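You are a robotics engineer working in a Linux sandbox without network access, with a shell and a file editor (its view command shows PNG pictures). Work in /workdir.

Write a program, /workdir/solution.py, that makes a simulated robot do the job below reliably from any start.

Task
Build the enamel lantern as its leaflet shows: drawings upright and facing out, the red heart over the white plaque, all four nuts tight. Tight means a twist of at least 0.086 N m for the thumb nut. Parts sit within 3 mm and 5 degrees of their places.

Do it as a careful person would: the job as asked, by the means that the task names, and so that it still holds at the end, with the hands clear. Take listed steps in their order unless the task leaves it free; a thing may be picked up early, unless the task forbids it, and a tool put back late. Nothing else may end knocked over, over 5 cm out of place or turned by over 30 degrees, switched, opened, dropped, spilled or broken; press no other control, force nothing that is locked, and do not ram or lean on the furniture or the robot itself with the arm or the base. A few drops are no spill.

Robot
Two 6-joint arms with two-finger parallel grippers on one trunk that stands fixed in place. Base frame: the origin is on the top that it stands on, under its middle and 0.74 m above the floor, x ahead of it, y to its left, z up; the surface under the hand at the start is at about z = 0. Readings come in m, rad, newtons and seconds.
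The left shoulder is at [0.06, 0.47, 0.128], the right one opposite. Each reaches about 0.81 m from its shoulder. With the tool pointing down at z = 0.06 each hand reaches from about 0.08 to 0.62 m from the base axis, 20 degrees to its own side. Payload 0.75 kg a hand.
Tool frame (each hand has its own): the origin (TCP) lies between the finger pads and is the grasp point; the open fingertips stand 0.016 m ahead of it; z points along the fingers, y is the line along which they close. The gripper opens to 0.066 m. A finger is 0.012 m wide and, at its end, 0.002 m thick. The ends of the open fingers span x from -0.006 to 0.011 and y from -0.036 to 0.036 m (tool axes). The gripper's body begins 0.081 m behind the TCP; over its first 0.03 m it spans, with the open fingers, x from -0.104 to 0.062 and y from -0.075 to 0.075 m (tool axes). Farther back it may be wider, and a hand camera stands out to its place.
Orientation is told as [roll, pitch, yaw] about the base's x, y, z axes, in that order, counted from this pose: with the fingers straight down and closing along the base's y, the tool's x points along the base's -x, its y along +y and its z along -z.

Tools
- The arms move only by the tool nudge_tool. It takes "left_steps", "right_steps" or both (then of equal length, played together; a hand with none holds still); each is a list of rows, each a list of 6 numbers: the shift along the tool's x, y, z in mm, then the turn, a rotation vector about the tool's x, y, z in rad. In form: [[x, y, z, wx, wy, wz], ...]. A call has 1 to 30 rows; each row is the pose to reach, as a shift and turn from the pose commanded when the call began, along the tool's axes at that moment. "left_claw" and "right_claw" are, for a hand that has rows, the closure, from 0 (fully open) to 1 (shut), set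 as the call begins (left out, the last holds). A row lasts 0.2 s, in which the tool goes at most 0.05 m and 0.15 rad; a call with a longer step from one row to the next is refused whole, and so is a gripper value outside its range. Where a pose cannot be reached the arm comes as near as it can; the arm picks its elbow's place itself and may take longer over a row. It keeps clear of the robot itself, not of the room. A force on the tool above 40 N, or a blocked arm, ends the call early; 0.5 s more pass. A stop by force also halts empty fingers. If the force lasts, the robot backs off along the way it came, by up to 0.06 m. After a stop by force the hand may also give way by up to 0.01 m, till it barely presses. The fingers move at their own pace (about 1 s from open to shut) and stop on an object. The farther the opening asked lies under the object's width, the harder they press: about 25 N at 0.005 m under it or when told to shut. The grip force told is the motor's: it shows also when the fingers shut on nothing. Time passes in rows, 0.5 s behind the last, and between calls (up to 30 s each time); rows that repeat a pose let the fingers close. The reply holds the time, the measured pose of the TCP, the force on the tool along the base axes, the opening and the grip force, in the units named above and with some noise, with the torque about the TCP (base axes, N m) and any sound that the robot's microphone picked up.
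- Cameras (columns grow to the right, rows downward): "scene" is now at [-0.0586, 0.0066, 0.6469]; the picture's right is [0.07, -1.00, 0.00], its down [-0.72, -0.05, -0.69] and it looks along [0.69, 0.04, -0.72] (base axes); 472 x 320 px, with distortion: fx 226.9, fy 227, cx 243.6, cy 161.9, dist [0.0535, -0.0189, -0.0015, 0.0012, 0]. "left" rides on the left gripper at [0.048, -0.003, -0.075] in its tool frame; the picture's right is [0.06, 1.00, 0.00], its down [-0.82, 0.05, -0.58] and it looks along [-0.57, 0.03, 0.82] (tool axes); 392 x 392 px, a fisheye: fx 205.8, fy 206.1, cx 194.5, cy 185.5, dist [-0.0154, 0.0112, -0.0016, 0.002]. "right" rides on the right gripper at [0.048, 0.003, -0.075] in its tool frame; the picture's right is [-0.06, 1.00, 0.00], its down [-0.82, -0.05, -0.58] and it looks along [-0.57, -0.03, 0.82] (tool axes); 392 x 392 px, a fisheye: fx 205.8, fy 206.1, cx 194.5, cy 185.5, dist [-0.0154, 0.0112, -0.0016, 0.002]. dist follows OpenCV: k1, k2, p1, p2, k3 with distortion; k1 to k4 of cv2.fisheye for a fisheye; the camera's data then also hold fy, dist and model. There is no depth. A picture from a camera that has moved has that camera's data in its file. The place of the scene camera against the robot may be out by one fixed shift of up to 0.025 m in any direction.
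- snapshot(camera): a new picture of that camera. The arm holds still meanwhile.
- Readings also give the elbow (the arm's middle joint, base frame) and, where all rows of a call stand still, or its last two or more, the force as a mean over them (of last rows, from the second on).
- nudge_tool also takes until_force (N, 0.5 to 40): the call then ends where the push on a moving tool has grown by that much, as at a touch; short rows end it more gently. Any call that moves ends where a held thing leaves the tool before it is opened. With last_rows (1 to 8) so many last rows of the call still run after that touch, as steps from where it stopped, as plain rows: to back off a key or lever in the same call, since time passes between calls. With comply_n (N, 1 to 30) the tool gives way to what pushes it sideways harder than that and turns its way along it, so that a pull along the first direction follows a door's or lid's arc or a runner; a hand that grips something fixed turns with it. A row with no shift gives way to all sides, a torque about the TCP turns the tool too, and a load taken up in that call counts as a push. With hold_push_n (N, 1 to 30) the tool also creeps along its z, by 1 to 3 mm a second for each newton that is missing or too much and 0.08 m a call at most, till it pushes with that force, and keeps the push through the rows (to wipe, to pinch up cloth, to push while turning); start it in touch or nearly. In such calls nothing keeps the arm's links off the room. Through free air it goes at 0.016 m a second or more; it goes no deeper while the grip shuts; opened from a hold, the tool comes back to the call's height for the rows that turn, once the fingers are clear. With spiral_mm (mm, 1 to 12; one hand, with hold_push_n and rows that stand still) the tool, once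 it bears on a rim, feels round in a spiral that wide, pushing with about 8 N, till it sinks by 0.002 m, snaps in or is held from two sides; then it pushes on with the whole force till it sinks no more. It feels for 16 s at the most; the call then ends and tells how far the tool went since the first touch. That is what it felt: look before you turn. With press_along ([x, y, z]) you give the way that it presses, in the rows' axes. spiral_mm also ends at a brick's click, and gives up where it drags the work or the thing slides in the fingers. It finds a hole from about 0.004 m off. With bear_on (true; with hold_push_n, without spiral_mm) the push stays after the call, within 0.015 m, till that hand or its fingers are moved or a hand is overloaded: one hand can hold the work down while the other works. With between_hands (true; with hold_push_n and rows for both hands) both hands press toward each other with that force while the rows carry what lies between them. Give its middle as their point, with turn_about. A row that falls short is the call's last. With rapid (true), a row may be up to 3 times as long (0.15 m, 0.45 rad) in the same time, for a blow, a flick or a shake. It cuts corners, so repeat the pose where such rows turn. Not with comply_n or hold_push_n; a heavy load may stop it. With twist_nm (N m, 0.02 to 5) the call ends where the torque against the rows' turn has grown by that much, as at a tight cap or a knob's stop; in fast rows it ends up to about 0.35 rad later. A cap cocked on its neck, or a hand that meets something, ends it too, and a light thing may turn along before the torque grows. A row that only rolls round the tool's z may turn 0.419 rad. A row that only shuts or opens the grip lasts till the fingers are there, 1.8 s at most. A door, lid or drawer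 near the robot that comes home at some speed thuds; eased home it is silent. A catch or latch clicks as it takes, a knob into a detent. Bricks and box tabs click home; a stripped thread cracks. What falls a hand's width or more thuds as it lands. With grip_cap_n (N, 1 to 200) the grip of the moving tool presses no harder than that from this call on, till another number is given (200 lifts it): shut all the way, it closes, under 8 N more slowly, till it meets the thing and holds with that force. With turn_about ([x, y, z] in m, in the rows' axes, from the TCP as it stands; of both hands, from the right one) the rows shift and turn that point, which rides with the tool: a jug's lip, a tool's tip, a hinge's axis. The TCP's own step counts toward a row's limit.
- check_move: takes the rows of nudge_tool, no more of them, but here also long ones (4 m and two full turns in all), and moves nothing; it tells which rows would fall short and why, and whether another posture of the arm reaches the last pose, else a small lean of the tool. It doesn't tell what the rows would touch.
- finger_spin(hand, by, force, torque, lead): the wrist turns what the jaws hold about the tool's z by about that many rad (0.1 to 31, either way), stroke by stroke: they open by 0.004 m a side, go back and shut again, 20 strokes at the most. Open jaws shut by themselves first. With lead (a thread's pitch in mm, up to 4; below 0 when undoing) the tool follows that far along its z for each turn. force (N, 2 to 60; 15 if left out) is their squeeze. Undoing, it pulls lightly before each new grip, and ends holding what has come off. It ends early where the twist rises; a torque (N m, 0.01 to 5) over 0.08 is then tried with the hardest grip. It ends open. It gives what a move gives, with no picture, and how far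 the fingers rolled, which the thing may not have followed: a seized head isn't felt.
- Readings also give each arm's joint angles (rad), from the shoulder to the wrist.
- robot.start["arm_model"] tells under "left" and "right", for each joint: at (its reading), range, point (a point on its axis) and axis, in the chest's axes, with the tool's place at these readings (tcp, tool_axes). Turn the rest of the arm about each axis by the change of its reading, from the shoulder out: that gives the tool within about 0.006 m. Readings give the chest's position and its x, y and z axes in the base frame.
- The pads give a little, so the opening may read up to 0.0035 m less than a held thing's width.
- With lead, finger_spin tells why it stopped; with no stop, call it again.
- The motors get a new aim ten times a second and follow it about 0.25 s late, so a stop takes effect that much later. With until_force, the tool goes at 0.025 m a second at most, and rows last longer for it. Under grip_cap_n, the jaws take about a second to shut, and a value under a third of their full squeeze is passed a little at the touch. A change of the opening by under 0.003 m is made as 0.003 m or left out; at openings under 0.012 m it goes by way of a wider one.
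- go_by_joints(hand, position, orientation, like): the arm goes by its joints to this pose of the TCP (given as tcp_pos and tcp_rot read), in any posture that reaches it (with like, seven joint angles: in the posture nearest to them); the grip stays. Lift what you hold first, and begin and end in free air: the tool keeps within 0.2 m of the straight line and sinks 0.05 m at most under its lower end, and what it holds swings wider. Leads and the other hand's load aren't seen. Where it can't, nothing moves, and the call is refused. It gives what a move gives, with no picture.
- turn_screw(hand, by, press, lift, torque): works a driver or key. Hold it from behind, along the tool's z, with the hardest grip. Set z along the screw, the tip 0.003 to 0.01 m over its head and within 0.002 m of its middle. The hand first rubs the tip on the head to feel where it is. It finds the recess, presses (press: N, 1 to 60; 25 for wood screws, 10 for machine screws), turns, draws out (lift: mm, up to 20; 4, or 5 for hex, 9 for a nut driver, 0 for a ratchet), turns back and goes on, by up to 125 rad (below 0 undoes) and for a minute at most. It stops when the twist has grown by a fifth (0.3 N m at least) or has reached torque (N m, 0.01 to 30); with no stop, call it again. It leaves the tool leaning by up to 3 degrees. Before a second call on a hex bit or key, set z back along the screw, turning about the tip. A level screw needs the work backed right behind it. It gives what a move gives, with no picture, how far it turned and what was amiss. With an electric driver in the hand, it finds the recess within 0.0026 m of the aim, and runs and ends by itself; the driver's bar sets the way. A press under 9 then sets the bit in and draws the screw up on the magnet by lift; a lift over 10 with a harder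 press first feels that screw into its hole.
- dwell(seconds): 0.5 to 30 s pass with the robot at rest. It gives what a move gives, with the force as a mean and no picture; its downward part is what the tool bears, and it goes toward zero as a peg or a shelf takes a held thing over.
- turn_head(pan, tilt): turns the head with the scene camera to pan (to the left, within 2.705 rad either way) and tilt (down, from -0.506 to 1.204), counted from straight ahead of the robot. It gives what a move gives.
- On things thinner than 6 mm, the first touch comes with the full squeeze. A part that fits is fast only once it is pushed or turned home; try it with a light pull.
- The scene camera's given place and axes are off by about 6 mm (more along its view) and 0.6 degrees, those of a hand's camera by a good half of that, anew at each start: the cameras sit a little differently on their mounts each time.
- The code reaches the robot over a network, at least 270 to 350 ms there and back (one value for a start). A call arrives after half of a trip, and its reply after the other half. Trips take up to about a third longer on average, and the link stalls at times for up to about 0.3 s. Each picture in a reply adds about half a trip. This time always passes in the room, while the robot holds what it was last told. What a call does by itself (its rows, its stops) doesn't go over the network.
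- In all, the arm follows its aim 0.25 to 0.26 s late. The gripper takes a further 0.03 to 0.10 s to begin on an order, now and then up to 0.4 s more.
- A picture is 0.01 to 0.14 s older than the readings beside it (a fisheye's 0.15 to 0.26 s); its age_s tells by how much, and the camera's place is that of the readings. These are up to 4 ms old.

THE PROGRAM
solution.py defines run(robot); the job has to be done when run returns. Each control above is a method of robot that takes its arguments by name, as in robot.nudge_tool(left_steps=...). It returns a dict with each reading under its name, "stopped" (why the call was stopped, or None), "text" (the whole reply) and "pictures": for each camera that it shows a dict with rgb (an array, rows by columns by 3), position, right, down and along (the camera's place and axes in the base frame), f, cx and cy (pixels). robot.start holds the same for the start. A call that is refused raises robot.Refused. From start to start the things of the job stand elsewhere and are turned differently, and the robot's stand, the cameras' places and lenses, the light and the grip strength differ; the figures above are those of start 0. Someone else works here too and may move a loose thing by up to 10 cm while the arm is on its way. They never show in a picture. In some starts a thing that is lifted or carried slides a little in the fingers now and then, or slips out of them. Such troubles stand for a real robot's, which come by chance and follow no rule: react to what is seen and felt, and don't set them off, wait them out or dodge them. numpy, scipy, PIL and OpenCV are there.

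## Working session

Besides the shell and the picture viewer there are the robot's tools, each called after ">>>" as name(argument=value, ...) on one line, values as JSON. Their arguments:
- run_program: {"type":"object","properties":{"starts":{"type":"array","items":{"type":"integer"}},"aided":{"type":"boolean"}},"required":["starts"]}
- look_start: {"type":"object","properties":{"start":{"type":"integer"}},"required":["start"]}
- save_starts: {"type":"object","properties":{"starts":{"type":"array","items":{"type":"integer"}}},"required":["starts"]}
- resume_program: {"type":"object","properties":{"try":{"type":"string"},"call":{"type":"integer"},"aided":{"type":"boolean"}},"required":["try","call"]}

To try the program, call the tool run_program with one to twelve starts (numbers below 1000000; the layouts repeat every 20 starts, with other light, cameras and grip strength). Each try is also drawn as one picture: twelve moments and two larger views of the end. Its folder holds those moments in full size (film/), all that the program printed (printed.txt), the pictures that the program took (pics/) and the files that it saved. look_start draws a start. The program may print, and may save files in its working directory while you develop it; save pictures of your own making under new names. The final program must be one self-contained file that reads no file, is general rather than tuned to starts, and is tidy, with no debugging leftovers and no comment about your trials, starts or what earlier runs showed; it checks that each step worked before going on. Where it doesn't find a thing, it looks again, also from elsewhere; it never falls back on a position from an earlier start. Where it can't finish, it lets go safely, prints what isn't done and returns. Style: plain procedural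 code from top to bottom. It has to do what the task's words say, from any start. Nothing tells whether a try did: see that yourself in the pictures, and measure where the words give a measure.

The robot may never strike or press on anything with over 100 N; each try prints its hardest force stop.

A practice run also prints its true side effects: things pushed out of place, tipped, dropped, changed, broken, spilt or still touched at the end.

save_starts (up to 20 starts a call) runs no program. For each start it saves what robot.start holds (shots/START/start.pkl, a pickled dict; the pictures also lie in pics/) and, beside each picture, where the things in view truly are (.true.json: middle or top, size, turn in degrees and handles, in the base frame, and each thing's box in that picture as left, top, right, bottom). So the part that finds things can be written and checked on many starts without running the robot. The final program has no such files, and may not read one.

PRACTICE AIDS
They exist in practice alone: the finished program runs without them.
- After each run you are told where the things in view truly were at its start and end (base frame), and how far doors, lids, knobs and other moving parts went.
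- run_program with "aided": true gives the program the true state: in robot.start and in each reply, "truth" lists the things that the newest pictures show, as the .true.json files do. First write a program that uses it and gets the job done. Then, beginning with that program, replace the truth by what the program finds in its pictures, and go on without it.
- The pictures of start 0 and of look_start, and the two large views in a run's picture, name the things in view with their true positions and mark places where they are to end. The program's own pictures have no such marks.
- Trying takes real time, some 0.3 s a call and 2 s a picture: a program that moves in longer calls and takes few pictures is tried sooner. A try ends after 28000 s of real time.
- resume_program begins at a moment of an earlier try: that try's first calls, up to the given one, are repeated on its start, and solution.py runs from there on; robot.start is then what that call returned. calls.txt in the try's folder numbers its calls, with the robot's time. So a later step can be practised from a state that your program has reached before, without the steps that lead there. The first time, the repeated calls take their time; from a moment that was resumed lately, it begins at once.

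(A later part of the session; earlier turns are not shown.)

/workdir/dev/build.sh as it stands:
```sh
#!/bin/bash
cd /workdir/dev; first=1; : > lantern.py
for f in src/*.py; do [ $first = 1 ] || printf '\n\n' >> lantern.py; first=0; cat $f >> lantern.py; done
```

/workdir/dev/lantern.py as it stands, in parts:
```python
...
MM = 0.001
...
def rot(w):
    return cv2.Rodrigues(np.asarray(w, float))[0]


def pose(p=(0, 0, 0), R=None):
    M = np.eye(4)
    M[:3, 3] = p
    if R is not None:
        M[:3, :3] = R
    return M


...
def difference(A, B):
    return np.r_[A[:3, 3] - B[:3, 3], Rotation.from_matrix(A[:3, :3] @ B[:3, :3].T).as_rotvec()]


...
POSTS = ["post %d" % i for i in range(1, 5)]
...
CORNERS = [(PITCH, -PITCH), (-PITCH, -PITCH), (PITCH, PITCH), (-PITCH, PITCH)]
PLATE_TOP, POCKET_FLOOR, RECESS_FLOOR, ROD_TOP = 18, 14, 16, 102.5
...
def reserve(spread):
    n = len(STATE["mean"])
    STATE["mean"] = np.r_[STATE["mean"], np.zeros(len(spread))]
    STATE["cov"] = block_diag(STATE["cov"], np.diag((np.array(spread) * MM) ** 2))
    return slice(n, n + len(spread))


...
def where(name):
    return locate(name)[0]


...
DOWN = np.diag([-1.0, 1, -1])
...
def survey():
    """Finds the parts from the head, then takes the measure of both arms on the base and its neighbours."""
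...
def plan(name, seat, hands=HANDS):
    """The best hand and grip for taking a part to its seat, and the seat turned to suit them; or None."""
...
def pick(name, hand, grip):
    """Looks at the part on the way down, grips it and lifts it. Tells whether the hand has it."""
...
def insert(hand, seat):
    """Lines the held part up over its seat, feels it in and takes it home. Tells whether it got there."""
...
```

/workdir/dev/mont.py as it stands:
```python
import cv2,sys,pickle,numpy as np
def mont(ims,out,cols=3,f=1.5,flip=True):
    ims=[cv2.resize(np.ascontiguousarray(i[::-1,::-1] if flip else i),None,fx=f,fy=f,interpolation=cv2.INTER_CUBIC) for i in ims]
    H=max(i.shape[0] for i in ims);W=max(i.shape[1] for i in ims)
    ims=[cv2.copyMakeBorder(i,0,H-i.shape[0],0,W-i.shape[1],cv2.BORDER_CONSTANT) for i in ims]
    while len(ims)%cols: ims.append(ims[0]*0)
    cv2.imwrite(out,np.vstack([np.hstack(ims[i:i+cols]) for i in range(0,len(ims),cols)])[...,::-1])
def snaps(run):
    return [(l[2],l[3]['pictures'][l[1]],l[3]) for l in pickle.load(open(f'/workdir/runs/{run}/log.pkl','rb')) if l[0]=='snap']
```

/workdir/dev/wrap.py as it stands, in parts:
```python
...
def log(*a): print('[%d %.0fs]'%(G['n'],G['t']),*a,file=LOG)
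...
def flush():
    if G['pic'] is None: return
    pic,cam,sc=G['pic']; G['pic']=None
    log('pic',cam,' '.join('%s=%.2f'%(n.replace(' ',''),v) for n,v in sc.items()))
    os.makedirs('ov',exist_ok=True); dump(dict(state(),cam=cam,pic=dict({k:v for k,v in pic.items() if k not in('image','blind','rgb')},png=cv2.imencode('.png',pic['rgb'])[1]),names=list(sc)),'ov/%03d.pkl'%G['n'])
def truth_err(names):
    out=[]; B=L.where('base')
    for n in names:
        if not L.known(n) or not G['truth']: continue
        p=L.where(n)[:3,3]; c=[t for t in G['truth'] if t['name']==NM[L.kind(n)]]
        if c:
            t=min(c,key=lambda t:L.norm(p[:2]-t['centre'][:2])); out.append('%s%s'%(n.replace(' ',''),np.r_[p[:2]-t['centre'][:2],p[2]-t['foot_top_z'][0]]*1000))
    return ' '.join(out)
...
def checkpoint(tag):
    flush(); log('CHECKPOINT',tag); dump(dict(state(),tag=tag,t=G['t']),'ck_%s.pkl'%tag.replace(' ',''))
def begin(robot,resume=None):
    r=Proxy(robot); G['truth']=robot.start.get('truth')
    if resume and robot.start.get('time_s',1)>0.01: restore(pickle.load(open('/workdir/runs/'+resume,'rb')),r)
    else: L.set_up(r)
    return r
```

```bash
cd /workdir; cat dev/src/c_filter.py dev/src/d_seeing.py
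```

```text
# ---------------------------------------------------------------- the filter

def reserve(spread):
    n = len(STATE["mean"])
    STATE["mean"] = np.r_[STATE["mean"], np.zeros(len(spread))]
    STATE["cov"] = block_diag(STATE["cov"], np.diag((np.array(spread) * MM) ** 2))
    return slice(n, n + len(spread))


def fade(name, kept, spread):
    """Keeps a share of what is known of a frame's error and adds fresh doubt along its own axes."""
    slot = FRAMES[name]["slot"]
    STATE["mean"][slot] *= kept
    STATE["cov"][slot] *= kept
    STATE["cov"][:, slot] *= kept
    STATE["cov"][slot, slot] += np.diag((np.array(spread) * MM) ** 2)


def attach(name, parent, local, spread):
    if name not in FRAMES:
        FRAMES[name] = dict(slot=reserve(np.zeros(6)), solids=SHAPES.get(kind(name), []))
    FRAMES[name].update(parent=parent, local=local)
    fade(name, 0, spread)


def kind(name):
    return name.split()[0]


def forward(hand, q):
    """The tool's pose at these joint angles and the joints' twists."""
    arm = ARMS[hand]
    R, t, axes, points = np.eye(3), np.zeros(3), [], []
    for axis, point, angle in zip(arm["axes"], arm["points"], q - arm["at"]):
        axes.append(R @ axis)
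        points.append(R @ point + t)
        R = R @ rot(axis * angle)
        t = points[-1] - R @ point
    return pose(t, R) @ arm["tool"], np.vstack([np.cross(points, axes).T, np.transpose(axes)])


def true_forward(hand, q):
    """Like forward, with the arm's errors (joint offsets, sag, place of its foot); also their twists."""
    errors = STATE["mean"][ARMS[hand]["slot"]]
    M, J = forward(hand, q)
    bend = np.c_[np.eye(6), np.diag(at_point(J, M[:3, 3])[2])[:, 1:3]]
    M, J = forward(hand, q + bend @ errors[:8])
    return pose(errors[8:]) @ M, np.c_[J @ bend, np.eye(6)[:, :3]]


def solve(model, hand, goal, q):
    """Joint angles near q that bring the tool to the goal, or None."""
    for _ in range(25):
        M, J = model(hand, q)
        J, miss = at_point(J[:, :6], M[:3, 3]), difference(goal, M)
        if np.abs(miss).max() < 2e-5:
            return q
        step = np.linalg.solve(J.T @ J + 1e-6 * np.eye(6), J.T @ miss)
        q = q + step / max(1, np.abs(step).max() / 0.4)
    return None


def locate(name):
    """A frame's pose, and its twist by each of the filter's unknowns."""
    frame = FRAMES[name]
    M, J = locate(frame["parent"]) if frame["parent"] else (np.eye(4), np.zeros((6, len(STATE["mean"]))))
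    if name in ARMS:
        M, J[:, ARMS[name]["slot"]] = true_forward(name, ARMS[name]["q"])
    error = STATE["mean"][frame["slot"]]
    M = M @ frame["local"] @ pose(error[:3], rot(error[3:]))
    J[:, frame["slot"]] = at_point(np.kron(np.eye(2), M[:3, :3]), -M[:3, 3])
    return M, J


def where(name):
    return locate(name)[0]


def all_poses():
    return {name: where(name) for name in FRAMES if FRAMES[name]["solids"]}


def relative(name, other):
    """How the filter's unknowns move one frame against another, as twists about the first one's origin."""
    M, twists = locate(name)
    return at_point(twists - locate(other)[1] if other else twists, M[:3, 3])


def observe(H, miss, spread):
    shared = STATE["cov"] @ H.T
    gain = shared @ np.linalg.inv(H @ shared + np.diag((np.array(spread) * MM) ** 2))
    STATE["mean"] += gain @ miss
    STATE["cov"] -= gain @ shared.T


def remember():
    return STATE["mean"].copy(), STATE["cov"].copy()


def recall(memory):
    STATE["mean"], STATE["cov"] = memory[0].copy(), memory[1].copy()
# ---------------------------------------------------------------- seeing

def finger_points(hand, points, side):
    return (np.array(points) * MM + [0, ARMS[hand]["opening"] / 2, 0]) * [1, side, 1]


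def blind_spots(pic, hand):
    """The pixels of a hand's picture that show the hand itself or lie outside the lens."""
    height, width = pic["rgb"].shape[:2]
    v, u = np.mgrid[:height, :width]
    mask = ((np.hypot(u - pic["cx"], v - pic["cy"]) > pic["f"]) | (v > 0.86 * height)).astype(np.uint8)
    to_lens = inverse(where(hand + " lens")) @ where(hand)
    for side in (1, -1):
        for piece in FINGER_PIECES:
            P = finger_points(hand, piece, side)
            P = P + np.linspace(0, 0.5, 5)[:, None, None, None] * (P[:, None] - P)
            cv2.fillConvexPoly(mask, cv2.convexHull(project(pic, carry(to_lens, P.reshape(-1, 3))).round().astype(np.int32)), 1)
    return cv2.dilate(mask, np.ones((5, 5))) > 0


def prepare(camera, pic):
    """Readies a picture for measuring; its lens frame takes up the small errors that belong to it alone."""
    if camera == "scene":
        attach("scene lens", "scene mount", from_axes(pic["position"], [pic["right"], pic["down"], pic["along"]]),
               [0.1] * 3 + [0.5] * 3)
        blind = np.zeros(pic["rgb"].shape[:2], bool)
    else:
        attach(camera + " lens", camera + " mount", np.eye(4), [0.05] * 3 + [0.6] * 3)
        blind = blind_spots(pic, camera)
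    return dict(pic, lens=camera + " lens", blind=blind, image=cv2.GaussianBlur(pic["rgb"].astype(np.float32), (0, 0), 0.6))


def picture(camera):
    return prepare(camera, STATE["robot"].snapshot(camera=camera)["pictures"][camera])


def in_picture(pic, M, edges):
    """Edge points of a frame at pose M: their pixels, their normals there and how they move with the frame."""
    lens = where(pic["lens"])
    R, P = lens[:3, :3], carry(M, edges[:, :3])
    local = carry(inverse(lens), P)
    uv = project(pic, local)
    slope = np.stack([(project(pic, local + 1e-6 * R[k]) - uv) / 1e-6 for k in range(3)], 2)
    tangent = np.einsum("nij,nj->ni", slope, edges[:, 3:] @ M[:3, :3].T)
    normal = unit(tangent)[:, ::-1] * [-1, 1]
    slope = np.einsum("ni,nij->nj", normal, slope)
    return dict(uv=uv, normal=normal, slope=np.c_[slope, np.cross(P - M[:3, 3], slope)], depth=norm(local),
                weight=np.minimum(1.5 * norm(tangent) * norm(local) / pic["f"], 1) * (local[:, 2] > 0))


def only(edges, keep):
    return {key: value[keep] for key, value in edges.items()}


def finger_edges(pic, hand):
    lines = [line(*finger_points(hand, ends, side)[::side], 2 * MM) for side in (1, -1) for ends in FINGER_EDGES]
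    edges = in_picture(pic, where(hand), np.vstack(lines))
    return dict(edges, step=np.full((len(edges["uv"]), 3), -0.577))


def part_edges(pic, name):
    """The visible edge points of a part, with the step in colour that each should show."""
    poses, lens = all_poses(), where(pic["lens"])
    eye = lens[:3, 3]
    edges = outline(FRAMES[name]["solids"], carry(inverse(poses[name]), eye))
    if name in ENAMELS:
        edges = edges[carry(poses[name], edges[:, :3])[:, 2] > 0.026]
    edges = in_picture(pic, poses[name], edges)
    size = np.array(pic["blind"].shape[::-1])
    u, v = np.clip(edges["uv"].round(), 0, size - 1).astype(int).T
    edges = only(edges, (edges["uv"] > 4).all(1) & (edges["uv"] < size - 5).all(1) & (edges["weight"] > 0.2) & ~pic["blind"][v, u])
    if not len(edges["uv"]):
        return edges
    across = np.vstack([edges["uv"] + k * edges["normal"] for k in (-1.1, -0.1, 0.1, 1.1)])
    depth, owner, colour = cast(poses, eye, rays(pic, across) @ lens[:3, :3].T)
    tones = np.log(colour + 20).reshape(4, -1, 3)
    step, blurred = tones[2] - tones[1], tones[3] - tones[0]
    in_sight = (depth.reshape(4, -1)[1:3].max(0) > 0.995 * edges["depth"]) & (owner.reshape(4, -1)[1:3] == name).any(0)
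    return only(dict(edges, step=unit(blurred)), in_sight & (norm(blurred) > 0.3) & (norm(blurred - step) < 0.7 * norm(blurred)))


def edge_peaks(image, edges, reach):
    """For each expected edge point the best steps across it: offsets in pixels and strengths up to 1."""
    s = np.arange(-reach - 1, reach + 1.01, 0.5)
    normal = edges["normal"]
    grid = edges["uv"][:, None] + s[:, None] * normal[:, None]
    profile = 0
    for k in (-1, 0, 1):
        q = (grid + k * normal[:, None, ::-1] * [1, -1]).astype(np.float32)
        profile = profile + cv2.remap(image, q[..., 0], q[..., 1], cv2.INTER_CUBIC, borderMode=cv2.BORDER_REPLICATE) / 3
    shade = edges["step"].mean(1, keepdims=True)
    hue = edges["step"] - shade
    rise = profile[:, 2:] - profile[:, :-2]
    tint = norm(np.cross(profile[:, 2:], profile[:, :-2])) / (cv2.blur(norm(profile), (13, 1))[:, 1:-1] + 1)
    size = np.hypot(norm(rise), tint * (1 + 6 * norm(hue)[:, None]))
    a, b, c = size[:, :-2], size[:, 1:-1], size[:, 2:]
    offset = s[2:-2] + 0.25 * (a - c) / np.minimum(a - 2 * b + c, -1e-6)
    change = rise[:, 1:-1] / (profile[:, 2:-2] + 25)
    strength = np.hypot(1.7 * np.maximum(change.mean(2) * np.sign(shade), 0),
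                        2.5 * np.maximum(np.einsum("nkc,nc->nk", change, hue / (norm(hue)[:, None] + 0.03)), 0))
    strength = np.where((b >= a) & (b > c), strength, 0)
    best = np.argsort(-strength, 1)[:, :2 + reach // 8]
    offset, strength = np.take_along_axis(offset, best, 1), np.take_along_axis(strength, best, 1)
    return np.where(strength > 0, offset, 99), strength ** 2 / (strength ** 2 + 0.06 ** 2) * edges["weight"][:, None]


def best_match(J, offset, strength, start, tries):
    """The unknowns (standard normal beforehand) that lay most edge points on a step; also weights and fits."""
    count, size = J.shape
    X = np.vstack([start, RANDOM.normal(size=(tries, size)) * RANDOM.uniform(0.3, 1.6, (tries, 1))])
    wide = ((3, 40), (2.5, 30), (2, 20), (1.5, 15), (1.1, 10), (0.8, 8)) if tries else ()
    rows = np.arange(count)
    offset, strength = offset.astype(np.float32), strength.astype(np.float32)
    for width, keep in wide + ((0.8, 5), (0.6, 3), (0.5, 1), (0.5, 1), (0.5, 1)):
        fits = strength / (1 + ((offset - (X @ J.T).astype(np.float32)[..., None]) / width) ** 2)
        top = fits.max(2)
        i = np.argsort(0.5 * (X * X).sum(1) - top.sum(1))[:keep]
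        pick = fits[i].argmax(2)
        weight = top[i] ** 2 / np.maximum(strength[rows, pick], 1e-6) / width ** 2 / 4
        X = np.linalg.solve((J.T * weight[:, None]) @ J + np.eye(size), ((weight * offset[rows, pick]) @ J)[..., None])[..., 0]
    return X[0], weight[0], top[i[0]]


def measure(pic, name, least=0.45):
    """Lays a part (or a hand's fingers) on the picture. Returns the share of its edges that fit, and learns from it if that is enough."""
    H = relative(name, pic["lens"])
    shared = STATE["cov"] @ H.T
    root = np.linalg.cholesky(H @ shared + np.diag((np.array([0.08] * 3 + [0.7] * 3) * MM) ** 2))
    gain = np.linalg.solve(root, shared.T).T
    before, x, score = STATE["mean"].copy(), np.zeros(6), 0.0
    for most, tries in ((36, 500), (5, 30), (2, 0)):
        edges = finger_edges(pic, name) if name in ARMS else part_edges(pic, name)
        if len(edges["uv"]) < 10:
            STATE["mean"] = before
            return 0.0
        J = edges["slope"] @ root
        reach = int(np.clip(3.5 * np.percentile(norm(J), 90) + 2, 2, most))
        offset, strength = edge_peaks(pic["image"], edges, reach)
        x, weight, top = best_match(J, offset + (J @ x)[:, None], strength, x, min(tries, 4 * reach * reach))
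        STATE["mean"] = before + gain @ x
        score = top.sum() / edges["weight"].sum()
    if score < least:
        STATE["mean"] = before
    else:
        STATE["cov"] -= gain @ (np.eye(6) - np.linalg.inv(J.T * weight @ J + np.eye(6))) @ gain.T
    return score


def patches(pic, name):
    """Places where the picture, laid flat, shows a patch like the part's, the clearest first."""
    z, height, radius, contrast = LOOKS[kind(name)]
    x, y = np.mgrid[0.0:0.58:0.0025, -0.5:0.55:0.0025]
    points = np.dstack([x, y, (z + height) * MM + 0 * x])
    uv = project(pic, carry(inverse(where(pic["lens"])), points)).astype(np.float32)
    c = np.log(pic["image"] + 12)
    layers = np.dstack([c[..., 1], c[..., 0] - c[..., 1], c[..., 1] - c[..., 2], np.ones_like(c[..., 0])])
    flat = cv2.remap(layers * ~pic["blind"][..., None], uv[..., 0], uv[..., 1], cv2.INTER_LINEAR)
    n = int((1.5 * radius + 6) / 2.5)
    d = 2.5 * np.hypot(*np.mgrid[-n:n + 1, -n:n + 1])
    inner, outer = [cv2.filter2D(flat, -1, zone / zone.sum()) for zone in (d < radius, (d > 1.15 * radius + 3) & (d <= 2.5 * n))]
    seen = (inner / (inner[..., 3:] + 1e-6) - outer / (outer[..., 3:] + 1e-6))[..., :3] / [0.1, 0.035, 0.04]
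    wanted = np.array(contrast) / [0.1, 0.035, 0.04]
    amount = seen @ wanted / (wanted @ wanted)
    fit = np.minimum(amount, 0.8 + 0.2 * amount) - 0.8 * norm(seen - amount[..., None] * wanted) / norm(wanted)
    fit = np.where((inner[..., 3] > 0.7) & (outer[..., 3] > 0.5), fit, 0)
    peaks = (fit >= cv2.dilate(fit, np.ones((n, n)))) & (fit > 0.25)
    order = np.argsort(-fit[peaks])[:30]
    return points[peaks][order] - [0, 0, height * MM], fit[peaks][order]


def suppose(pic, name, M):
    """Sets a part down at about this pose, as seen from the picture's lens."""
    turn = [0, 0, 0] if kind(name) in ROUND else [0, 50 * (name in ENAMELS), 80]
    attach(name, None, M, [100, 100, 3 * (kind(name) in ROUND)] + turn)
    FRAMES[name]["solids"] = SHAPES[kind(name)]
    observe(relative(name, pic["lens"])[:2], np.zeros(2), [4 + LOOKS[kind(name)][1] / 4] * 2)


def find(pic, name):
    """Seeks a part anywhere in the picture, apart from where other parts are known to be. Tells whether it was found."""
    FRAMES.get(name, {}).update(solids=[])
    others = {other: M for other, M in all_poses().items() if other in PARTS}
    eye = where(pic["lens"])[:3, 3]
    least = 0.5 if kind(name) == "nut" else 0.38
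    best, most = None, 0.0
    for spot, clearness in zip(*patches(pic, name)):
        middle = spot + [0, 0, LOOKS[kind(name)][1] * MM]
        nearby = unit(middle + np.r_[np.zeros((1, 3)), 0.005 * np.eye(3)[:2], -0.005 * np.eye(3)[:2]] - eye)
        if (cast(others, eye, nearby)[1] != "table").sum() > 2 or clearness < most:
            continue
        suppose(pic, name, pose(spot))
        before = remember()
        score = measure(pic, name, 0)
        if score > least and score * clearness > most and all(norm(M[:2, 3] - where(name)[:2, 3]) > 0.016 for M in others.values()):
            best, most = upright(*where(name)[:2, 3], spot[2], heading(where(name))), score * clearness
        recall(before)
        FRAMES[name]["solids"] = []
    if best is not None:
        suppose(pic, name, best)
        measure(pic, name, least)
    return best is not None


def follow_up(pic, name, loose, little, much):
    """Measures a part whose frame (loose) has shifted by a little since the last look, or perhaps by much."""
    fade(loose, 1, little)
    before = remember()
    near = measure(pic, name)
    after = remember()
    recall(before)
    fade(loose, 1, much)
    far = measure(pic, name)
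    if far > max(near + 0.04, 0.45):
        return far
    recall(after)
    return near
```

```bash
cd /workdir; cat dev/src/e_arms.py dev/src/f_survey.py
```

```text
# ---------------------------------------------------------------- moving the arms

JOINTS = [0, 1, 3, 4, 5, 6]
DOWN = np.diag([-1.0, 1, -1])
OPEN = 0.066
FRICTION = np.array([5, 11, 8, 3, 2, 5]) * MM
SLACK = np.array([0.4] * 3 + [1.5] * 3)


def read_pose(reading, hand):
    return pose(reading[hand + "_tcp_pos"], Rotation.from_euler("xyz", reading[hand + "_tcp_rot"]).as_matrix() @ DOWN)


def take_reading(reading):
    STATE["reading"] = reading
    for hand, arm in ARMS.items():
        q = np.array(reading[hand + "_joint angles"])[JOINTS]
        exact = solve(forward, hand, read_pose(reading, hand), q)
        q = q if exact is None or np.abs(exact - q).max() > 0.05 else exact
        kept = np.exp(-norm(q - arm.get("q", q)) / 0.8)
        fade(hand, kept, SLACK * np.sqrt(1 - kept ** 2))
        arm.update(q=q, opening=reading[hand + "_opening"])


def set_up(robot):
    start = robot.start
    FRAMES.clear()
    STATE.update(robot=robot, mean=np.zeros(0), cov=np.zeros((0, 0)))
    attach("scene mount", None, np.eye(4), [12, 12, 12, 8, 8, 8])
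    chest = from_axes(start["chest position"], start["chest axes"])
    for hand, side in zip(HANDS, (1, -1)):
        model = start["arm_model"][hand]
        ARMS[hand] = dict(axes=unit(np.array(model["axis"])[JOINTS]) @ chest[:3, :3].T,
                          points=carry(chest, np.array(model["point"])[JOINTS]), at=np.array(model["at"])[JOINTS],
                          range=np.array(model["range"])[JOINTS], tool=chest @ from_axes(model["tcp"], model["tool_axes"]),
                          slot=reserve([15, 15, 20, 40, 35, 30, 15, 15, 5, 5, 4]), side=side, aim=read_pose(start, hand),
                          lag=np.c_[np.zeros(6), FRICTION], lag_cov=np.eye(2) * (FRICTION / 3)[:, None, None] ** 2, held=None)
        attach(hand, None, np.eye(4), SLACK)
        axes = [(0.05996 * side, 0.9982, 0), (-0.8167, 0.04912 * side, -0.57494), (-0.57391, 0.03438 * side, 0.8182)]
        attach(hand + " mount", hand, from_axes((0.048, -0.00288 * side, -0.075), axes), [3.5, 3.5, 3.5, 5, 5, 5])
    take_reading(start)


def play(hand, aims, **options):
    """Runs the tool through these aims, which are poses as the motors read them. Tells whether nothing stopped it."""
    arm = ARMS[hand]
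    rows = [arm["aim"]]
    for M in aims:
        start, step = rows[-1], difference(M, rows[-1])
        n = int(max(norm(step[:3]) / 0.048, norm(step[3:]) / 0.13)) + 1
        rows += [shifted(start, step * k / n) for k in range(1, n + 1)]
    for i in range(1, len(rows), 20):
        steps = [(difference(inverse(arm["aim"]) @ M, np.eye(4)) * [1000, 1000, 1000, 1, 1, 1]).tolist() for M in rows[i:i + 20]]
        reading = STATE["robot"].nudge_tool(**{hand + "_steps": steps}, **options)
        take_reading(reading)
        arm["aim"] = rows[i:i + 20][-1]
        if reading["stopped"] or any("out of reach" in key for key in reading):
            arm["aim"] = read_pose(reading, hand)
            return False
    return True


def follow(hand, path, learn=True, rest=True, **options):
    """Takes the joints along a path. Each is aimed past it by its sag and its friction, which are learnt in free air.

    With rest, the aim goes back to the middle of the friction band at the end, so that the joints do not creep on.
    """
    arm = ARMS[hand]
    start, path = arm["q"], np.array(path)
    ways = np.clip(np.diff(np.vstack([start, path]), axis=0) / 2e-4, -1, 1)
    aims = list(path + arm["lag"][:, 0] + arm["lag"][:, 1] * ways)
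    aims += [aims[-1], aims[-1], path[-1] + arm["lag"][:, 0]] if rest else []
    done = play(hand, [forward(hand, q)[0] for q in aims], **options)
    moved = min(norm(path[-1] - start), 0.6) + 0.01
    arm["lag_cov"] += np.diag([0.015 ** 2, 0.001 ** 2]) * moved ** 1.5
    for j in np.flatnonzero(np.abs(ways[-1]) == 1) if done and learn and rest else ():
        shared = arm["lag_cov"][j] @ [1, ways[-1, j]]
        gain = shared / (shared @ [1, ways[-1, j]] + (0.1 * FRICTION[j]) ** 2)
        arm["lag"][j] += gain * np.clip(path[-1, j] - arm["q"][j], -0.015, 0.015)
        arm["lag_cov"][j] -= np.outer(gain, shared)
    return done


def joints_for(hand, goal, near=None):
    """Joint angles that truly bring the tool to the goal, or None where they would come too near their limits."""
    arm = ARMS[hand]
    if near is None:
        out = goal[:2, 3] - 0.2 * goal[:2, 2] - arm["points"][0, :2]
        bearing = np.arctan2(out[1], out[0])
        near = np.array([-arm["side"] * bearing, 0.3, 1.2, 0, 1.4, arm["side"] * wrapped(heading(goal @ pose(R=DOWN)) - bearing)])
    error = STATE["mean"][FRAMES[hand]["slot"]]
    q = solve(true_forward, hand, goal @ inverse(pose(error[:3], rot(error[3:]))), near)
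    low, high = arm["range"].T + [[0.1, 0.1, 0.37, 0.1, 2.0, 0.08], [-0.08] * 6]
    return q if q is not None and (low < q).all() and (q < high).all() else None


def reach(hand, goal, near=None):
    q = joints_for(hand, goal, near)
    if q is None:
        raise RuntimeError("the %s hand cannot reach %s" % (hand, goal[:3, 3].round(3)))
    return q


def glide(hand, goal, pace=0.008, **options):
    """Moves the tool along a straight line, at most this far in a row and more slowly at both ends."""
    start, path = where(hand), [ARMS[hand]["q"]]
    step = difference(goal, start)
    n = int(1.5 * max(norm(step[:3]) / pace, norm(step[3:]) / 0.1)) + 1
    for t in np.arange(1, n + 1) / n:
        path.append(reach(hand, shifted(start, step * t * t * (3 - 2 * t)), path[-1]))
    return follow(hand, path[1:], **options)


def steer(hand, goal, within=0.0007):
    """Corrects the tool's pose until it reads right."""
    for _ in range(4):
        miss = difference(goal, where(hand))
        if norm(miss[:3]) < within and norm(miss[3:]) < 12 * within:
            break
        glide(hand, goal)


def trim(hand, name, goal):
    """Brings a held part's foot over its goal and turns it right, by the wrist alone, which sticks least."""
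    M, q = where(name), ARMS[hand]["q"]
    J = at_point(forward(hand, q)[1], M[:3, 3])[[0, 1, 5], 3:]
    step = np.linalg.solve(J, difference(goal, M)[[0, 1, 5]])
    follow(hand, [q + np.r_[0, 0, 0, np.clip(np.where(np.abs(step) > [3e-4, 3e-4, 2e-3], step, 0), -0.02, 0.02)]])


def dip(hand, name, depth):
    """Lowers a held part by the shoulder alone, which at the height of the rods takes it straight down."""
    q = ARMS[hand]["q"]
    turn = -depth / at_point(forward(hand, q)[1], where(name)[:3, 3])[2, 1]
    follow(hand, [q + np.eye(6)[1] * turn * t for t in np.linspace(0, 1, int(abs(depth) / 0.002) + 2)[1:]], learn=False)


def set_opening(hand, opening, squeeze=200):
    closure = float(np.clip(1 - opening / OPEN, 0, 1))
    play(hand, [ARMS[hand]["aim"]] * 5, grip_cap_n=squeeze, **{hand + "_claw": closure})


def hand_points(opening):
    """Points on the hand's fingers, camera and body, in the tool's axes."""
    fingers = np.array([a + (b - a) * t for piece in np.array(FINGER_PIECES) for i, a in enumerate(piece) for b in piece[:i]
                        for t in np.linspace(0, 1, int(norm(b - a) / 8) + 2)]) + [0, opening / MM / 2, 0]
    body = np.mgrid[-104:63:8.3, -75:76:7.5, -111:-80:30].reshape(3, -1).T
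    camera = np.mgrid[35:66:6, -18:19:6, -68:-67].reshape(3, -1).T
    return np.vstack([fingers, fingers * [1, -1, 1], body, camera]) * MM


def clearance(points, poses):
    """The least distance from these points to the table and to the parts at these poses."""
    least = points[:, 2].min()
    for name, M in poses.items():
        near = carry(inverse(M), points[norm(points - M[:3, 3]) < 0.16])
        least = min([least] + [distance(solid, near).min() for solid in FRAMES[name]["solids"] if len(near)])
    return least


def travel(hand, goal, **options):
    """Swings the arm to the goal in an arch that is high enough for the hand and what it holds."""
    arm = ARMS[hand]
    start, end, poses = arm["q"], reach(hand, goal), all_poses()
    points = hand_points(max(arm["opening"], 0.04))
    if arm["held"]:
        M = inverse(where(hand)) @ poses.pop(arm["held"])
        points = np.vstack([points] + [carry(M, solid["edges"][:, :3]) for solid in FRAMES[arm["held"]]["solids"]])
    n = int(1.5 * np.abs((end - start) * [0.5, 0.5, 0.4, 0.35, 0.35, 0.33]).max() / 0.045) + 2
    t = np.arange(1, n + 1)[:, None] / n
    t = t * t * (3 - 2 * t)
    ends = min(clearance(carry(M, points), poses) for M in (where(hand), goal))
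    for arch in np.arange(0, 0.5, 0.06):
        path = start + (end - start) * t - arch * np.eye(6)[1] * np.sin(np.pi * t) ** 0.7
        if all(clearance(carry(true_forward(hand, q)[0], points), poses) > min(0.025, 0.8 * ends) for q in path):
            break
    if not follow(hand, path, **options):
        raise RuntimeError("the %s arm was stopped on its way" % hand)


def tool_pose(x, y, z, yaw=0.0, lean=0.0):
    """The tool pointing down and turned by yaw; with lean, its camera's side is the lower one."""
    return pose((x, y, z), rot((0, 0, yaw)) @ rot((0, -lean, 0)) @ DOWN)


def park(hand):
    x, y, _ = ARMS[hand]["points"][0]
    if norm(where(hand)[:2, 3] - [x + 0.25, y]) > 0.03:
        travel(hand, tool_pose(x + 0.25, y, 0.26), rest=False)
# ---------------------------------------------------------------- finding the kit

def known(name):
    return bool(FRAMES.get(name, {}).get("solids"))


def survey():
    """Finds the parts from the head, then takes the measure of both arms on the base and its neighbours."""
    for hand in HANDS:
        measure(prepare(hand, STATE["robot"].start["pictures"][hand]), hand)
    for hand in HANDS:
        park(hand)
        for opening in (0.02, OPEN):
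            set_opening(hand, opening)
            measure(picture(hand), hand)
    pic = picture("scene")
    for name in PARTS:
        find(pic, name)
    for hand in HANDS:
        x, y, _ = where("base")[:3, 3]
        side = ARMS[hand]["side"]
        for dx, dy, z, yaw, lean in ((0, 0.06, 0.2, -0.9, 0.2), (0.02, 0.14, 0.16, 0.0, 0.0), (0, 0.06, 0.15, -1.57, 0.4)):
            travel(hand, tool_pose(x + dx, y + side * dy, z, side * yaw, lean))
            pic = picture(hand)
            for name in ("base", "frame", *POSTS):
                measure(pic, name, 0.55)
        park(hand)
    turn = heading(where("base"))
    for rack, parts in (("stand", POSTS), ("rack", ENAMELS)):
        attach(rack, None, upright(*np.mean([where(name)[:3, 3] for name in parts], 0), turn), np.zeros(6))
```

```bash
cd /workdir; cat dev/src/g_handling.py dev/src/z_run.py; cat runs/008_start9/solution.py
```

```text
# ---------------------------------------------------------------- taking and fitting a part

STILL = [0.05, 0.05, 0, 0, 0, 0.5]
MOVED = [4, 4, 0, 0, 0, 50]
CREEP = [0.1, 0.02, 0.1, 1, 3, 1]
SLIP = [2, 0.2, 2, 15, 80, 15]


def grip_on(name, turn, lean):
    """The tool's pose in the part's frame."""
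    y, z = GRIPS[kind(name)]["at"]
    return upright(0, 0, 0, turn) @ tool_pose(0, y * MM, z * MM, 0, lean) @ pose(-PADS)


def jaws_for(name):
    return min((GRIPS[kind(name)]["width"] + 16) * MM, OPEN)


def effort(hand, name, tool, height):
    """What it costs to have the tool at this pose and to come down to it from that height: infinite if it cannot be."""
    top = joints_for(hand, raised(tool, height))
    if top is None or joints_for(hand, tool, top) is None:
        return np.inf
    poses = {other: M for other, M in all_poses().items() if other != name}
    room = min(clearance(carry(raised(tool, h), hand_points(jaws_for(name))), poses) for h in (0, 0.015, 0.03))
    return np.inf if room < 0.0015 else 0.15 * abs(top[5]) + 0.3 * abs(top[3]) + max(0.7 - top[2], 0) + 150 * max(0.008 - room, 0)


def approach_height(name, seat):
    return max(GRIPS[kind(name)]["mouth"] + 20, ROD_TOP + 12 - seat[2, 3] / MM) * MM


def plan(name, seat, hands=HANDS):
    """The best hand and grip for taking a part to its seat, and the seat turned to suit them; or None."""
    rules, best, least = GRIPS[kind(name)], None, np.inf
    turns = np.array([-0.5, 0.5]) * np.pi if name in ENAMELS else np.arange(rules["turns"]) * 2 * np.pi / rules["turns"]
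    for hand in hands:
        for rank, lean in enumerate(rules["leans"]):
            take = np.array([effort(hand, name, where(name) @ grip_on(name, turn, lean), 0.045) for turn in turns])
            if np.isinf(take.min()) or least < 0.5 * rank:
                continue
            give = np.array([effort(hand, name, where("base") @ seat @ grip_on(name, turn, lean), approach_height(name, seat)) for turn in turns])
            a, b = [(take + give).argmin()] * 2 if name in ENAMELS else (take.argmin(), give.argmin())
            if take[a] + give[b] + 0.5 * rank < least:
                least = take[a] + give[b] + 0.5 * rank
                best = hand, grip_on(name, turns[a], lean), seat @ upright(0, 0, 0, turns[b] - turns[a])
    return best


def see_held(pic, hand):
    return follow_up(pic, ARMS[hand]["held"], hand + " grip", CREEP, SLIP)


def pick(name, hand, grip):
    """Looks at the part on the way down, grips it and lifts it. Tells whether the hand has it."""
    rules, arm = GRIPS[kind(name)], ARMS[hand]
    travel(hand, raised(where(name) @ grip, 0.045), **{hand + "_claw": 0.0})
    if follow_up(picture(hand), name, name, STILL, MOVED) < 0.45:
        return False
    glide(hand, raised(where(name) @ grip, 0.021), **{hand + "_claw": 1 - jaws_for(name) / OPEN})
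    steer(hand, raised(where(name) @ grip, 0.02))
    if follow_up(picture(hand), name, name, STILL, MOVED) < 0.45:
        return False
    glide(hand, raised(where(name) @ grip, 0.002))
    steer(hand, where(name) @ grip)
    before = where(name)
    set_opening(hand, 0, rules["squeeze"])
    if abs(arm["opening"] / MM - rules["width"] + 1.5) > 3.5:
        set_opening(hand, jaws_for(name))
        glide(hand, raised(where(hand), 0.045))
        return False
    attach(hand + " grip", hand, pose(PADS), [0.7, 0.2, 0.7, 8, 15, 8])
    held = inverse(where(hand)) @ before
    attach(name, hand + " grip", pose(-PADS) @ shifted(held, difference(inverse(grip), held) * [0, 1, 0, 1, 0, 1]), np.zeros(6))
    arm["held"] = name
    glide(hand, raised(where(hand), 0.012), pace=0.004, rest=False)
    glide(hand, raised(where(hand), 0.033))
    return see_held(picture(hand), hand) > 0.4


def bring(hand, goal):
    """The tool's pose that has the held part at the goal."""
    return goal @ inverse(where(ARMS[hand]["held"])) @ where(hand)


def sight(hand):
    pic = picture(hand)
    follow_up(pic, "base", "base", STILL, MOVED)
    return see_held(pic, hand)


def line_up(hand, seat, height):
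    """Holds the part at this height over its seat, looking and correcting until it is right over it."""
    name = ARMS[hand]["held"]
    for _ in range(6):
        sight(hand)
        goal = raised(where("base") @ seat, height)
        miss = difference(goal, where(name))
        log("line_up", name, miss * 1000, "sd", np.sqrt(np.diag(relative(name, "base") @ STATE["cov"] @ relative(name, "base").T)) * 1000)
        if norm(miss[:2]) > 0.0015 or abs(miss[2]) > 0.001 or norm(miss[3:]) > 0.02:
            steer(hand, bring(hand, goal))
        elif norm(miss[:2]) < GRIPS[kind(name)]["play"] * MM / 3:
            break
        for _ in range(2):
            if norm(difference(goal, where(name))[:2]) > GRIPS[kind(name)]["play"] * MM / 5:
                trim(hand, name, goal)


def height_over(name, seat):
    return (inverse(where("base") @ seat) @ where(name))[2, 3]


def let_go(hand, parent, local, spread):
    """Opens the fingers on a part that now rests on its parent, and lifts the hand off it."""
    name = ARMS[hand]["held"]
    set_opening(hand, min(jaws_for(name), ARMS[hand]["opening"] + 0.012))
    attach(name, parent, local, spread)
    ARMS[hand]["held"] = None
    glide(hand, raised(where(hand), 0.025), pace=0.006)


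def insert(hand, seat):
    """Lines the held part up over its seat, feels it in and takes it home. Tells whether it got there."""
    name = ARMS[hand]["held"]
    mouth = GRIPS[kind(name)]["mouth"] * MM
    travel(hand, bring(hand, raised(where("base") @ seat, approach_height(name, seat))))
    sight(hand)
    if approach_height(name, seat) > mouth + 0.03:
        glide(hand, bring(hand, raised(where("base") @ seat, mouth + 0.02)), pace=0.015)
        sight(hand)
    glide(hand, bring(hand, raised(where("base") @ seat, mouth + 0.004)))
    steer(hand, bring(hand, raised(where("base") @ seat, mouth + 0.003)))
    line_up(hand, seat, mouth + 0.003)
    if mouth > 0.01:
        dip(hand, name, height_over(name, seat) - mouth + 0.005)
        log("dipped", (height_over(name, seat) - mouth) * 1000)
        sight(hand)
        log("seen", (height_over(name, seat) - mouth) * 1000, difference(where(name), where("base") @ seat) * 1000)
        if height_over(name, seat) > mouth - 0.0025:
            return False
    while height_over(name, seat) > 0.008:
        aim = max(height_over(name, seat) - 0.025, 0.006)
        glide(hand, bring(hand, raised(where("base") @ seat, aim)), pace=0.005)
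        log("down", difference(where(name), where("base") @ seat) * 1000)
        if height_over(name, seat) > aim + 0.004:
            return False
    glide(hand, bring(hand, raised(where("base") @ seat, -0.002)), pace=0.002, learn=False)
    log("home", difference(where(name), where("base") @ seat) * 1000)
    let_go(hand, "base", seat, [0.5, 0.5, 0.1, 3, 3, 30 * (kind(name) == "post")])
    pic = picture(hand)
    follow_up(pic, "base", "base", STILL, MOVED)
    follow_up(pic, name, name, np.zeros(6), [1, 1, 3, 30, 30, 30])
    log("placed", difference(where(name), where("base") @ seat) * 1000)
    glide(hand, raised(where(hand), max(0.14 - where(hand)[2, 3], 0.005)), pace=0.02, rest=False)
    return True
def run(robot):
    set_up(robot)
    survey()
import sys; sys.path.insert(0,'/workdir/dev')
from wrap import *
from lantern import *
def run(robot):
    r=begin(robot); t0=time.process_time()
    try:
        L.survey(); checkpoint('survey'); log(truth_err(L.PARTS))
        h='left'
        for n in ('dome','light','cup','nut 1'):
            for yaw,lean,d in ((-0.6,0.,.04),(0.3,0.8,.045),(-0.2,1.0,.04)):
                M=tool_pose(*(where(n)[:3,3]+[0,0,.015]),yaw,lean)@pose((0,0,-d))
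                M=raised(M,max(0,0.012-clearance(carry(M,hand_points(OPEN)),{})))
                if joints_for(h,M) is None or clearance(carry(M,hand_points(OPEN)),all_poses())<.006: continue
                L.travel(h,raised(M,.05),rest=False); L.glide(h,M); pic=L.picture(h); L.follow_up(pic,n,n,STILL,MOVED); L.glide(h,raised(M,.05),rest=False)
        L.travel(h,tool_pose(.25,.2,.15))
        seats=[('cup',pose((0,0,RECESS_FLOOR*MM))),('light',pose((0,0,(RECESS_FLOOR+1)*MM)))]
        seats+=[(n,pose((x*MM,y*MM,POCKET_FLOOR*MM))) for n,(x,y) in zip(sorted(POSTS,key=lambda n:-where(n)[1,3]),CORNERS)]
        for n,seat in seats:
            checkpoint(n); p=L.plan(n,seat); log('plan',n,p and (p[0],difference(where(n)@p[1],pose(R=DOWN))*1000))
            if not p or not L.pick(n,p[0],p[1]): log('PICK FAILED'); break
            if not L.insert(p[0],p[2]): log('INSERT FAILED'); break
            log(truth_err(['base',n]))
        log('cpu',time.process_time()-t0)
    except Exception: log(traceback.format_exc())
    flush()
```

View /workdir/start0/pics/000_scene.png

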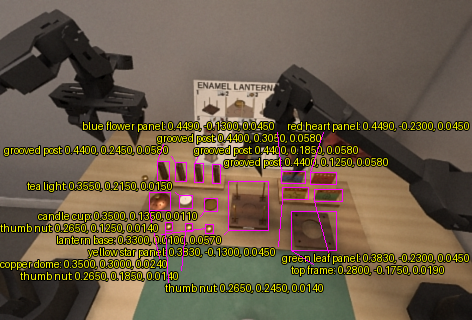

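```bash
cd /workdir; cat dev/ov.py dev/ovc.py dev/dbg.py; cat dev/t_plan.py; ls runs/008_start9 runs/009_start2; cat dev/arm3.py | head -80
```

```text
"""usage: ov.py run call,call,.. [f] [crop u0,v0,u1,v1] [raw]"""
import sys,glob,pickle,os; sys.path.insert(0,'/workdir/dev')
import numpy as np,cv2, lantern as L, dbg
from mont import mont
np.set_printoptions(precision=2,suppress=True,linewidth=200)
def load(run,n):
    fs=sorted(glob.glob(f'/workdir/runs/{run}/ov/*.pkl'),key=lambda f:int(os.path.basename(f)[:-4])); ns=[int(os.path.basename(f)[:-4]) for f in fs]
    d=pickle.load(open(fs[ns.index(n)],'rb'))
    L.STATE.clear(); L.STATE.update(d['S']); L.FRAMES.clear(); L.FRAMES.update(d['F']); L.ARMS.clear(); L.ARMS.update(d['A'])
    for k,f in L.FRAMES.items():
        if f['solids']: f['solids']=L.SHAPES[L.kind(k)]
    pic=d['pic']; pic['rgb']=cv2.imdecode(pic['png'],1)
    pic['image']=cv2.GaussianBlur(pic['rgb'].astype(np.float32),(0,0),0.6)
    pic['blind']=np.zeros(pic['rgb'].shape[:2],bool) if d['cam']=='scene' else L.blind_spots(pic,d['cam'])
    return pic,d
def calls(run): return sorted(int(os.path.basename(f)[:-4]) for f in glob.glob(f'/workdir/runs/{run}/ov/*.pkl'))
if __name__=='__main__':
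    f=float(sys.argv[3]) if len(sys.argv)>3 else 2; ims=[]
    for item in sys.argv[2].split(','):
        run,n=(item.split(':') if ':' in item else (sys.argv[1],item))
        pic,d=load(run,int(n)); im=dbg.overlay(pic,[] if 'raw' in sys.argv else d['names'],f)
        if d['cam']!='scene': im=np.ascontiguousarray(im[::-1,::-1])
        if len(sys.argv)>4 and ',' in sys.argv[4]: a=(np.array(eval(sys.argv[4]))*f).astype(int); im=np.ascontiguousarray(im[a[1]:a[3],a[0]:a[2]])
        cv2.putText(im,str(n),(5,20),0,.7,(255,255,0),2); ims.append(im)
    mont(ims,'/workdir/tmp/a.png',cols=min(len(ims),max(1,1700//ims[0].shape[1])),f=1,flip=False)
"""usage: ovc.py run call:name,... [size] [cols]; crops round a part: raw and overlay"""
import sys; sys.path.insert(0,'/workdir/dev')
from ov import *
def crop(pic,names,size,raw=False,margin=8):
    uv=np.vstack([L.in_picture(pic,L.where(n),np.vstack([s['edges'] for s in L.FRAMES[n]['solids']]))['uv'] for n in names[:1]]); uv=np.clip(uv,0,391)
    c=((uv.min(0)+uv.max(0))/2); r=(uv.max(0)-uv.min(0)).max()/2+margin; f=int(size/2/r)+1
    im=dbg.overlay(pic,[] if raw else names,f); im=cv2.copyMakeBorder(im,*[200*f]*4,0); a=((c-r+200)*f).astype(int); b=((c+r+200)*f).astype(int)
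    return np.ascontiguousarray(cv2.resize(im[a[1]:b[1],a[0]:b[0]],(size,size),interpolation=cv2.INTER_AREA)[::-1,::-1])
if __name__=='__main__':
    ims=[]; size=int(sys.argv[3]) if len(sys.argv)>3 else 330
    for item in sys.argv[2].split(','):
        *run,n,name=item.split(':'); pic,d=load(run[0] if run else sys.argv[1],int(n)); raw=name.endswith('!'); names=name.rstrip('!').replace('_',' ').split('+')
        im=crop(pic,names,size,raw); cv2.putText(im,n,(5,20),0,.6,(255,255,0),2); ims.append(im)
    mont(ims,'/workdir/tmp/a.png',cols=min(len(ims),int(sys.argv[4]) if len(sys.argv)>4 else 1600//size),f=1,flip=False)
import numpy as np, cv2
import lantern as L
from vis0 import draw
def overlay(pic,names,f=3,crop=False):
    im=cv2.resize((255*(pic['rgb']/255.)**0.8).astype(np.uint8),None,fx=f,fy=f,interpolation=cv2.INTER_CUBIC)
    cs,_=cv2.findContours(cv2.resize(pic['blind'].astype(np.uint8),None,fx=f,fy=f,interpolation=cv2.INTER_NEAREST),cv2.RETR_LIST,cv2.CHAIN_APPROX_NONE); cv2.drawContours(im,cs,-1,(0,120,255),1)
    U=[]
    for n in names:
        if n not in L.ARMS and not L.FRAMES.get(n,{}).get('solids'): continue
        e=L.finger_edges(pic,n) if n in L.ARMS else L.part_edges(pic,n)
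        if not len(e['uv']): continue
        o,s=L.edge_peaks(pic['image'],e,2); ok=(s/(1+(o/.5)**2)).max(1)>.3*e['weight']
        draw(pic,e['uv'][ok],f,(0,255,0),im); draw(pic,e['uv'][~ok],f,(255,0,255),im); U.append(e['uv'])
    if crop and U:
        U=np.vstack(U)*f; a=np.maximum(U.min(0)-20*f,0).astype(int); b=(U.max(0)+20*f).astype(int); im=im[a[1]:b[1],a[0]:b[0]]
    return im
import sys; sys.path.insert(0,'/workdir/dev')
import pickle,json,types,time; from lantern import *
np.set_printoptions(precision=2,suppress=True,linewidth=200)
NM={'base':'lantern base','frame':'top frame','post':'grooved post','cup':'candle cup','light':'tea light','nut':'thumb nut','dome':'copper dome','red':'red heart panel','blue':'blue flower panel','green':'green leaf panel','yellow':'yellow star panel'}
def world(s):
    st=pickle.load(open(f'/workdir/shots/{s}/start.pkl','rb')); T=json.load(open(f'/workdir/shots/{s}/pics/000_scene.true.json'))['things']
    set_up(types.SimpleNamespace(start=st))
    for k,nm in NM.items():
        for i,t in enumerate([t for t in T if t['name']==nm]):
            n=k+(' %d'%(i+1) if k in('post','nut') else ''); attach(n,None,upright(*t['centre'][:2],round(t['foot_top_z'][0],3)),[0]*6)
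    for rack, parts in (("stand", POSTS), ("rack", ENAMELS)): attach(rack, None, pose(np.mean([where(name)[:3, 3] for name in parts], 0)), np.zeros(6))
if __name__=='__main__':
  for s in eval(sys.argv[1]):
    world(s); out=[]; t0=time.time()
    seats=[('cup',pose((0,0,RECESS_FLOOR*MM))),('light',pose((0,0,(RECESS_FLOOR+1)*MM)))]
    seats+=[(n,pose((x*MM,y*MM,POCKET_FLOOR*MM))) for n,(x,y) in zip(sorted(POSTS,key=lambda n:-where(n)[1,3]),CORNERS)]
    seats+=[(n,upright(0,0,PLATE_TOP*MM,a*np.pi/2)@pose((-PITCH*MM,0,0))) for n,a in (('yellow',1),('red',0),('blue',-1),('green',2))]
    seats+=[('frame',pose((0,0,POST_TOP*MM)))]+[(n,pose((x*MM,y*MM,FRAME_TOP*MM))) for n,(x,y) in zip(NUTS[:3],CORNERS[1:])]+[('dome',pose((0,0,(FRAME_TOP-3)*MM)))]
    for n,seat in seats:
        p=plan(n,seat)
        out.append(n[:2]+(':%s%.1f/%.0f/%.0f'%(p[0][0],np.arccos(-p[1][2,2]),np.degrees(heading(where(n)@p[1]@pose(R=DOWN))),np.degrees(heading(p[2]@p[1]@pose(R=DOWN)))) if p else ':NONE')); attach(n,'base',seat,[0]*6)
    print(s,where('base')[:2,3],'%.0fs'%(time.time()-t0),' '.join(out))
runs/008_start9:
calls.txt
ck_cup.pkl
ck_survey.pkl
film
film.png
log.txt
ov
pics
printed.txt
solution.py

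runs/009_start2:
calls.txt
ck_survey.pkl
film
film.png
log.txt
ov
pics
printed.txt
solution.py
import sys; sys.path.insert(0,'/workdir/dev')
import pickle; from lantern import *
from scipy.optimize import least_squares
np.set_printoptions(precision=1,suppress=True,linewidth=220)
out=pickle.load(open('tmp/arm2.pkl','rb'))
def feats(h,q,mode):
    M,J=forward(h,q); g=at_point(J,M[:3,3])[2]; Mw=carry(M,[0,0,-.08]); gw=at_point(J,Mw)[2]; F=[np.eye(6)]; S=[15,15,20,40,35,30]
    F.append(np.diag(g)[:,1:3]); S+=[15,15]
    if 'w' in mode: F.append(np.diag(gw)[:,3:5]); S+=[150,150]
    if 's' in mode: F.append(np.diag(q-[1.1,.3,1.3,0,1.3,0])); S+=[15]*6
    if 'h' in mode: F+=[np.diag(np.sin(q)),np.diag(np.cos(q))]; S+=[15]*12
    if 'b' in mode: F.append(np.diag(np.tanh(gw/.01))[:,3:5]); S+=[15,15]
    return np.hstack(F),np.array(S)
for run,(D,A) in out.items():
  ARMS.update(A)
  for h in HANDS:
    X=[x for x in D if x['h']==h and x['s']>.5]; B=X[-1]['B']; m0=X[0]['mount']
    for mode in sys.argv[1].split(','):
        S=np.r_[feats(h,X[0]['q'],mode)[1],8,8,8,[8*('t' in mode)]*2,0,[1+3*('m' in mode)]*3,[4+20*('m' in mode)]*3]*MM; k=len(S)-12
        def err(p):
            p=p*S; E=[]
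            for x in X:
                M=pose(p[k:k+3],rot(p[k+3:k+6]))@forward(h,x['q']+feats(h,x['q'],mode)[0]@p[:k])[0]@m0@pose(p[-6:-3],rot(p[-3:])); L_=B@x['rel']; E.append(difference(L_,M))
            return np.array(E)
        W=[np.linalg.inv(np.linalg.cholesky(x['C']+np.diag((np.array([.2]*3+[1]*3)*MM)**2))) for x in X]
        r=least_squares(lambda p:np.r_[np.concatenate([w@e for w,e in zip(W,err(p))]),p],np.zeros(len(S)),loss='soft_l1'); E=err(r.x)*1000
        print(run,h,mode,'cost %.0f'%r.cost,'rms',E.std(0),'p',r.x*S*1000)
        if len(sys.argv)>2: print(np.c_[E,[x['q']*10 for x in X]][:18])
```

```bash
cd /workdir; python - <<'E'
import re
p='dev/src/c_filter.py'; s=open(p).read()
s=s.replace("""    return pose(errors[8:]) @ M, np.c_[J @ bend, np.eye(6)[:, :3]]""","""    return pose(errors[8:11], rot([*errors[11:], 0])) @ M, np.c_[J @ bend, np.eye(6)[:, :5]]""").replace("(joint offsets, sag, place of its foot)","(joint offsets, sag, place and tilt of its foot)")
open(p,'w').write(s)
p='dev/src/e_arms.py'; s=open(p).read()
s=s.replace("reserve([15, 15, 20, 40, 35, 30, 15, 15, 5, 5, 4])","reserve([15, 10, 10, 50, 40, 60, 15, 15, 5, 5, 4, 6, 6])")
open(p,'w').write(s)
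p='dev/src/f_survey.py'; s=open(p).read()
s=s.replace("((0, 0.06, 0.2, -0.9, 0.2), (0.02, 0.14, 0.16, 0.0, 0.0), (0, 0.06, 0.15, -1.57, 0.4))","((0, 0.06, 0.2, -0.9, 0.2), (0.02, 0.14, 0.16, 0.0, 0.0), (0, 0.06, 0.15, -1.57, 0.4))")
open(p,'w').write(s)
E
bash dev/build.sh
cat > solution.py <<'E'
import sys; sys.path.insert(0,'/workdir/dev')
from wrap import *
from lantern import *
def run(robot):
    r=begin(robot); t0=time.process_time()
    try:
        L.survey(); checkpoint('survey'); log(truth_err(L.PARTS))
        seats=[('cup',pose((0,0,RECESS_FLOOR*MM))),('light',pose((0,0,(RECESS_FLOOR+1)*MM)))]
        seats+=[(n,pose((x*MM,y*MM,POCKET_FLOOR*MM))) for n,(x,y) in zip(sorted(POSTS,key=lambda n:-where(n)[1,3]),CORNERS)]
        for n,seat in seats:
            checkpoint(n); p=L.plan(n,seat); log('plan',n,p and (p[0],difference(where(n)@p[1],pose(R=DOWN))*1000))
            if not p or not L.pick(n,p[0],p[1]): log('PICK FAILED'); break
            if not L.insert(p[0],p[2]): log('INSERT FAILED'); break
            log(truth_err(['base',n]))
        log('cpu',time.process_time()-t0)
    except Exception: log(traceback.format_exc())
    flush()
E
```

```text
(no output)
```

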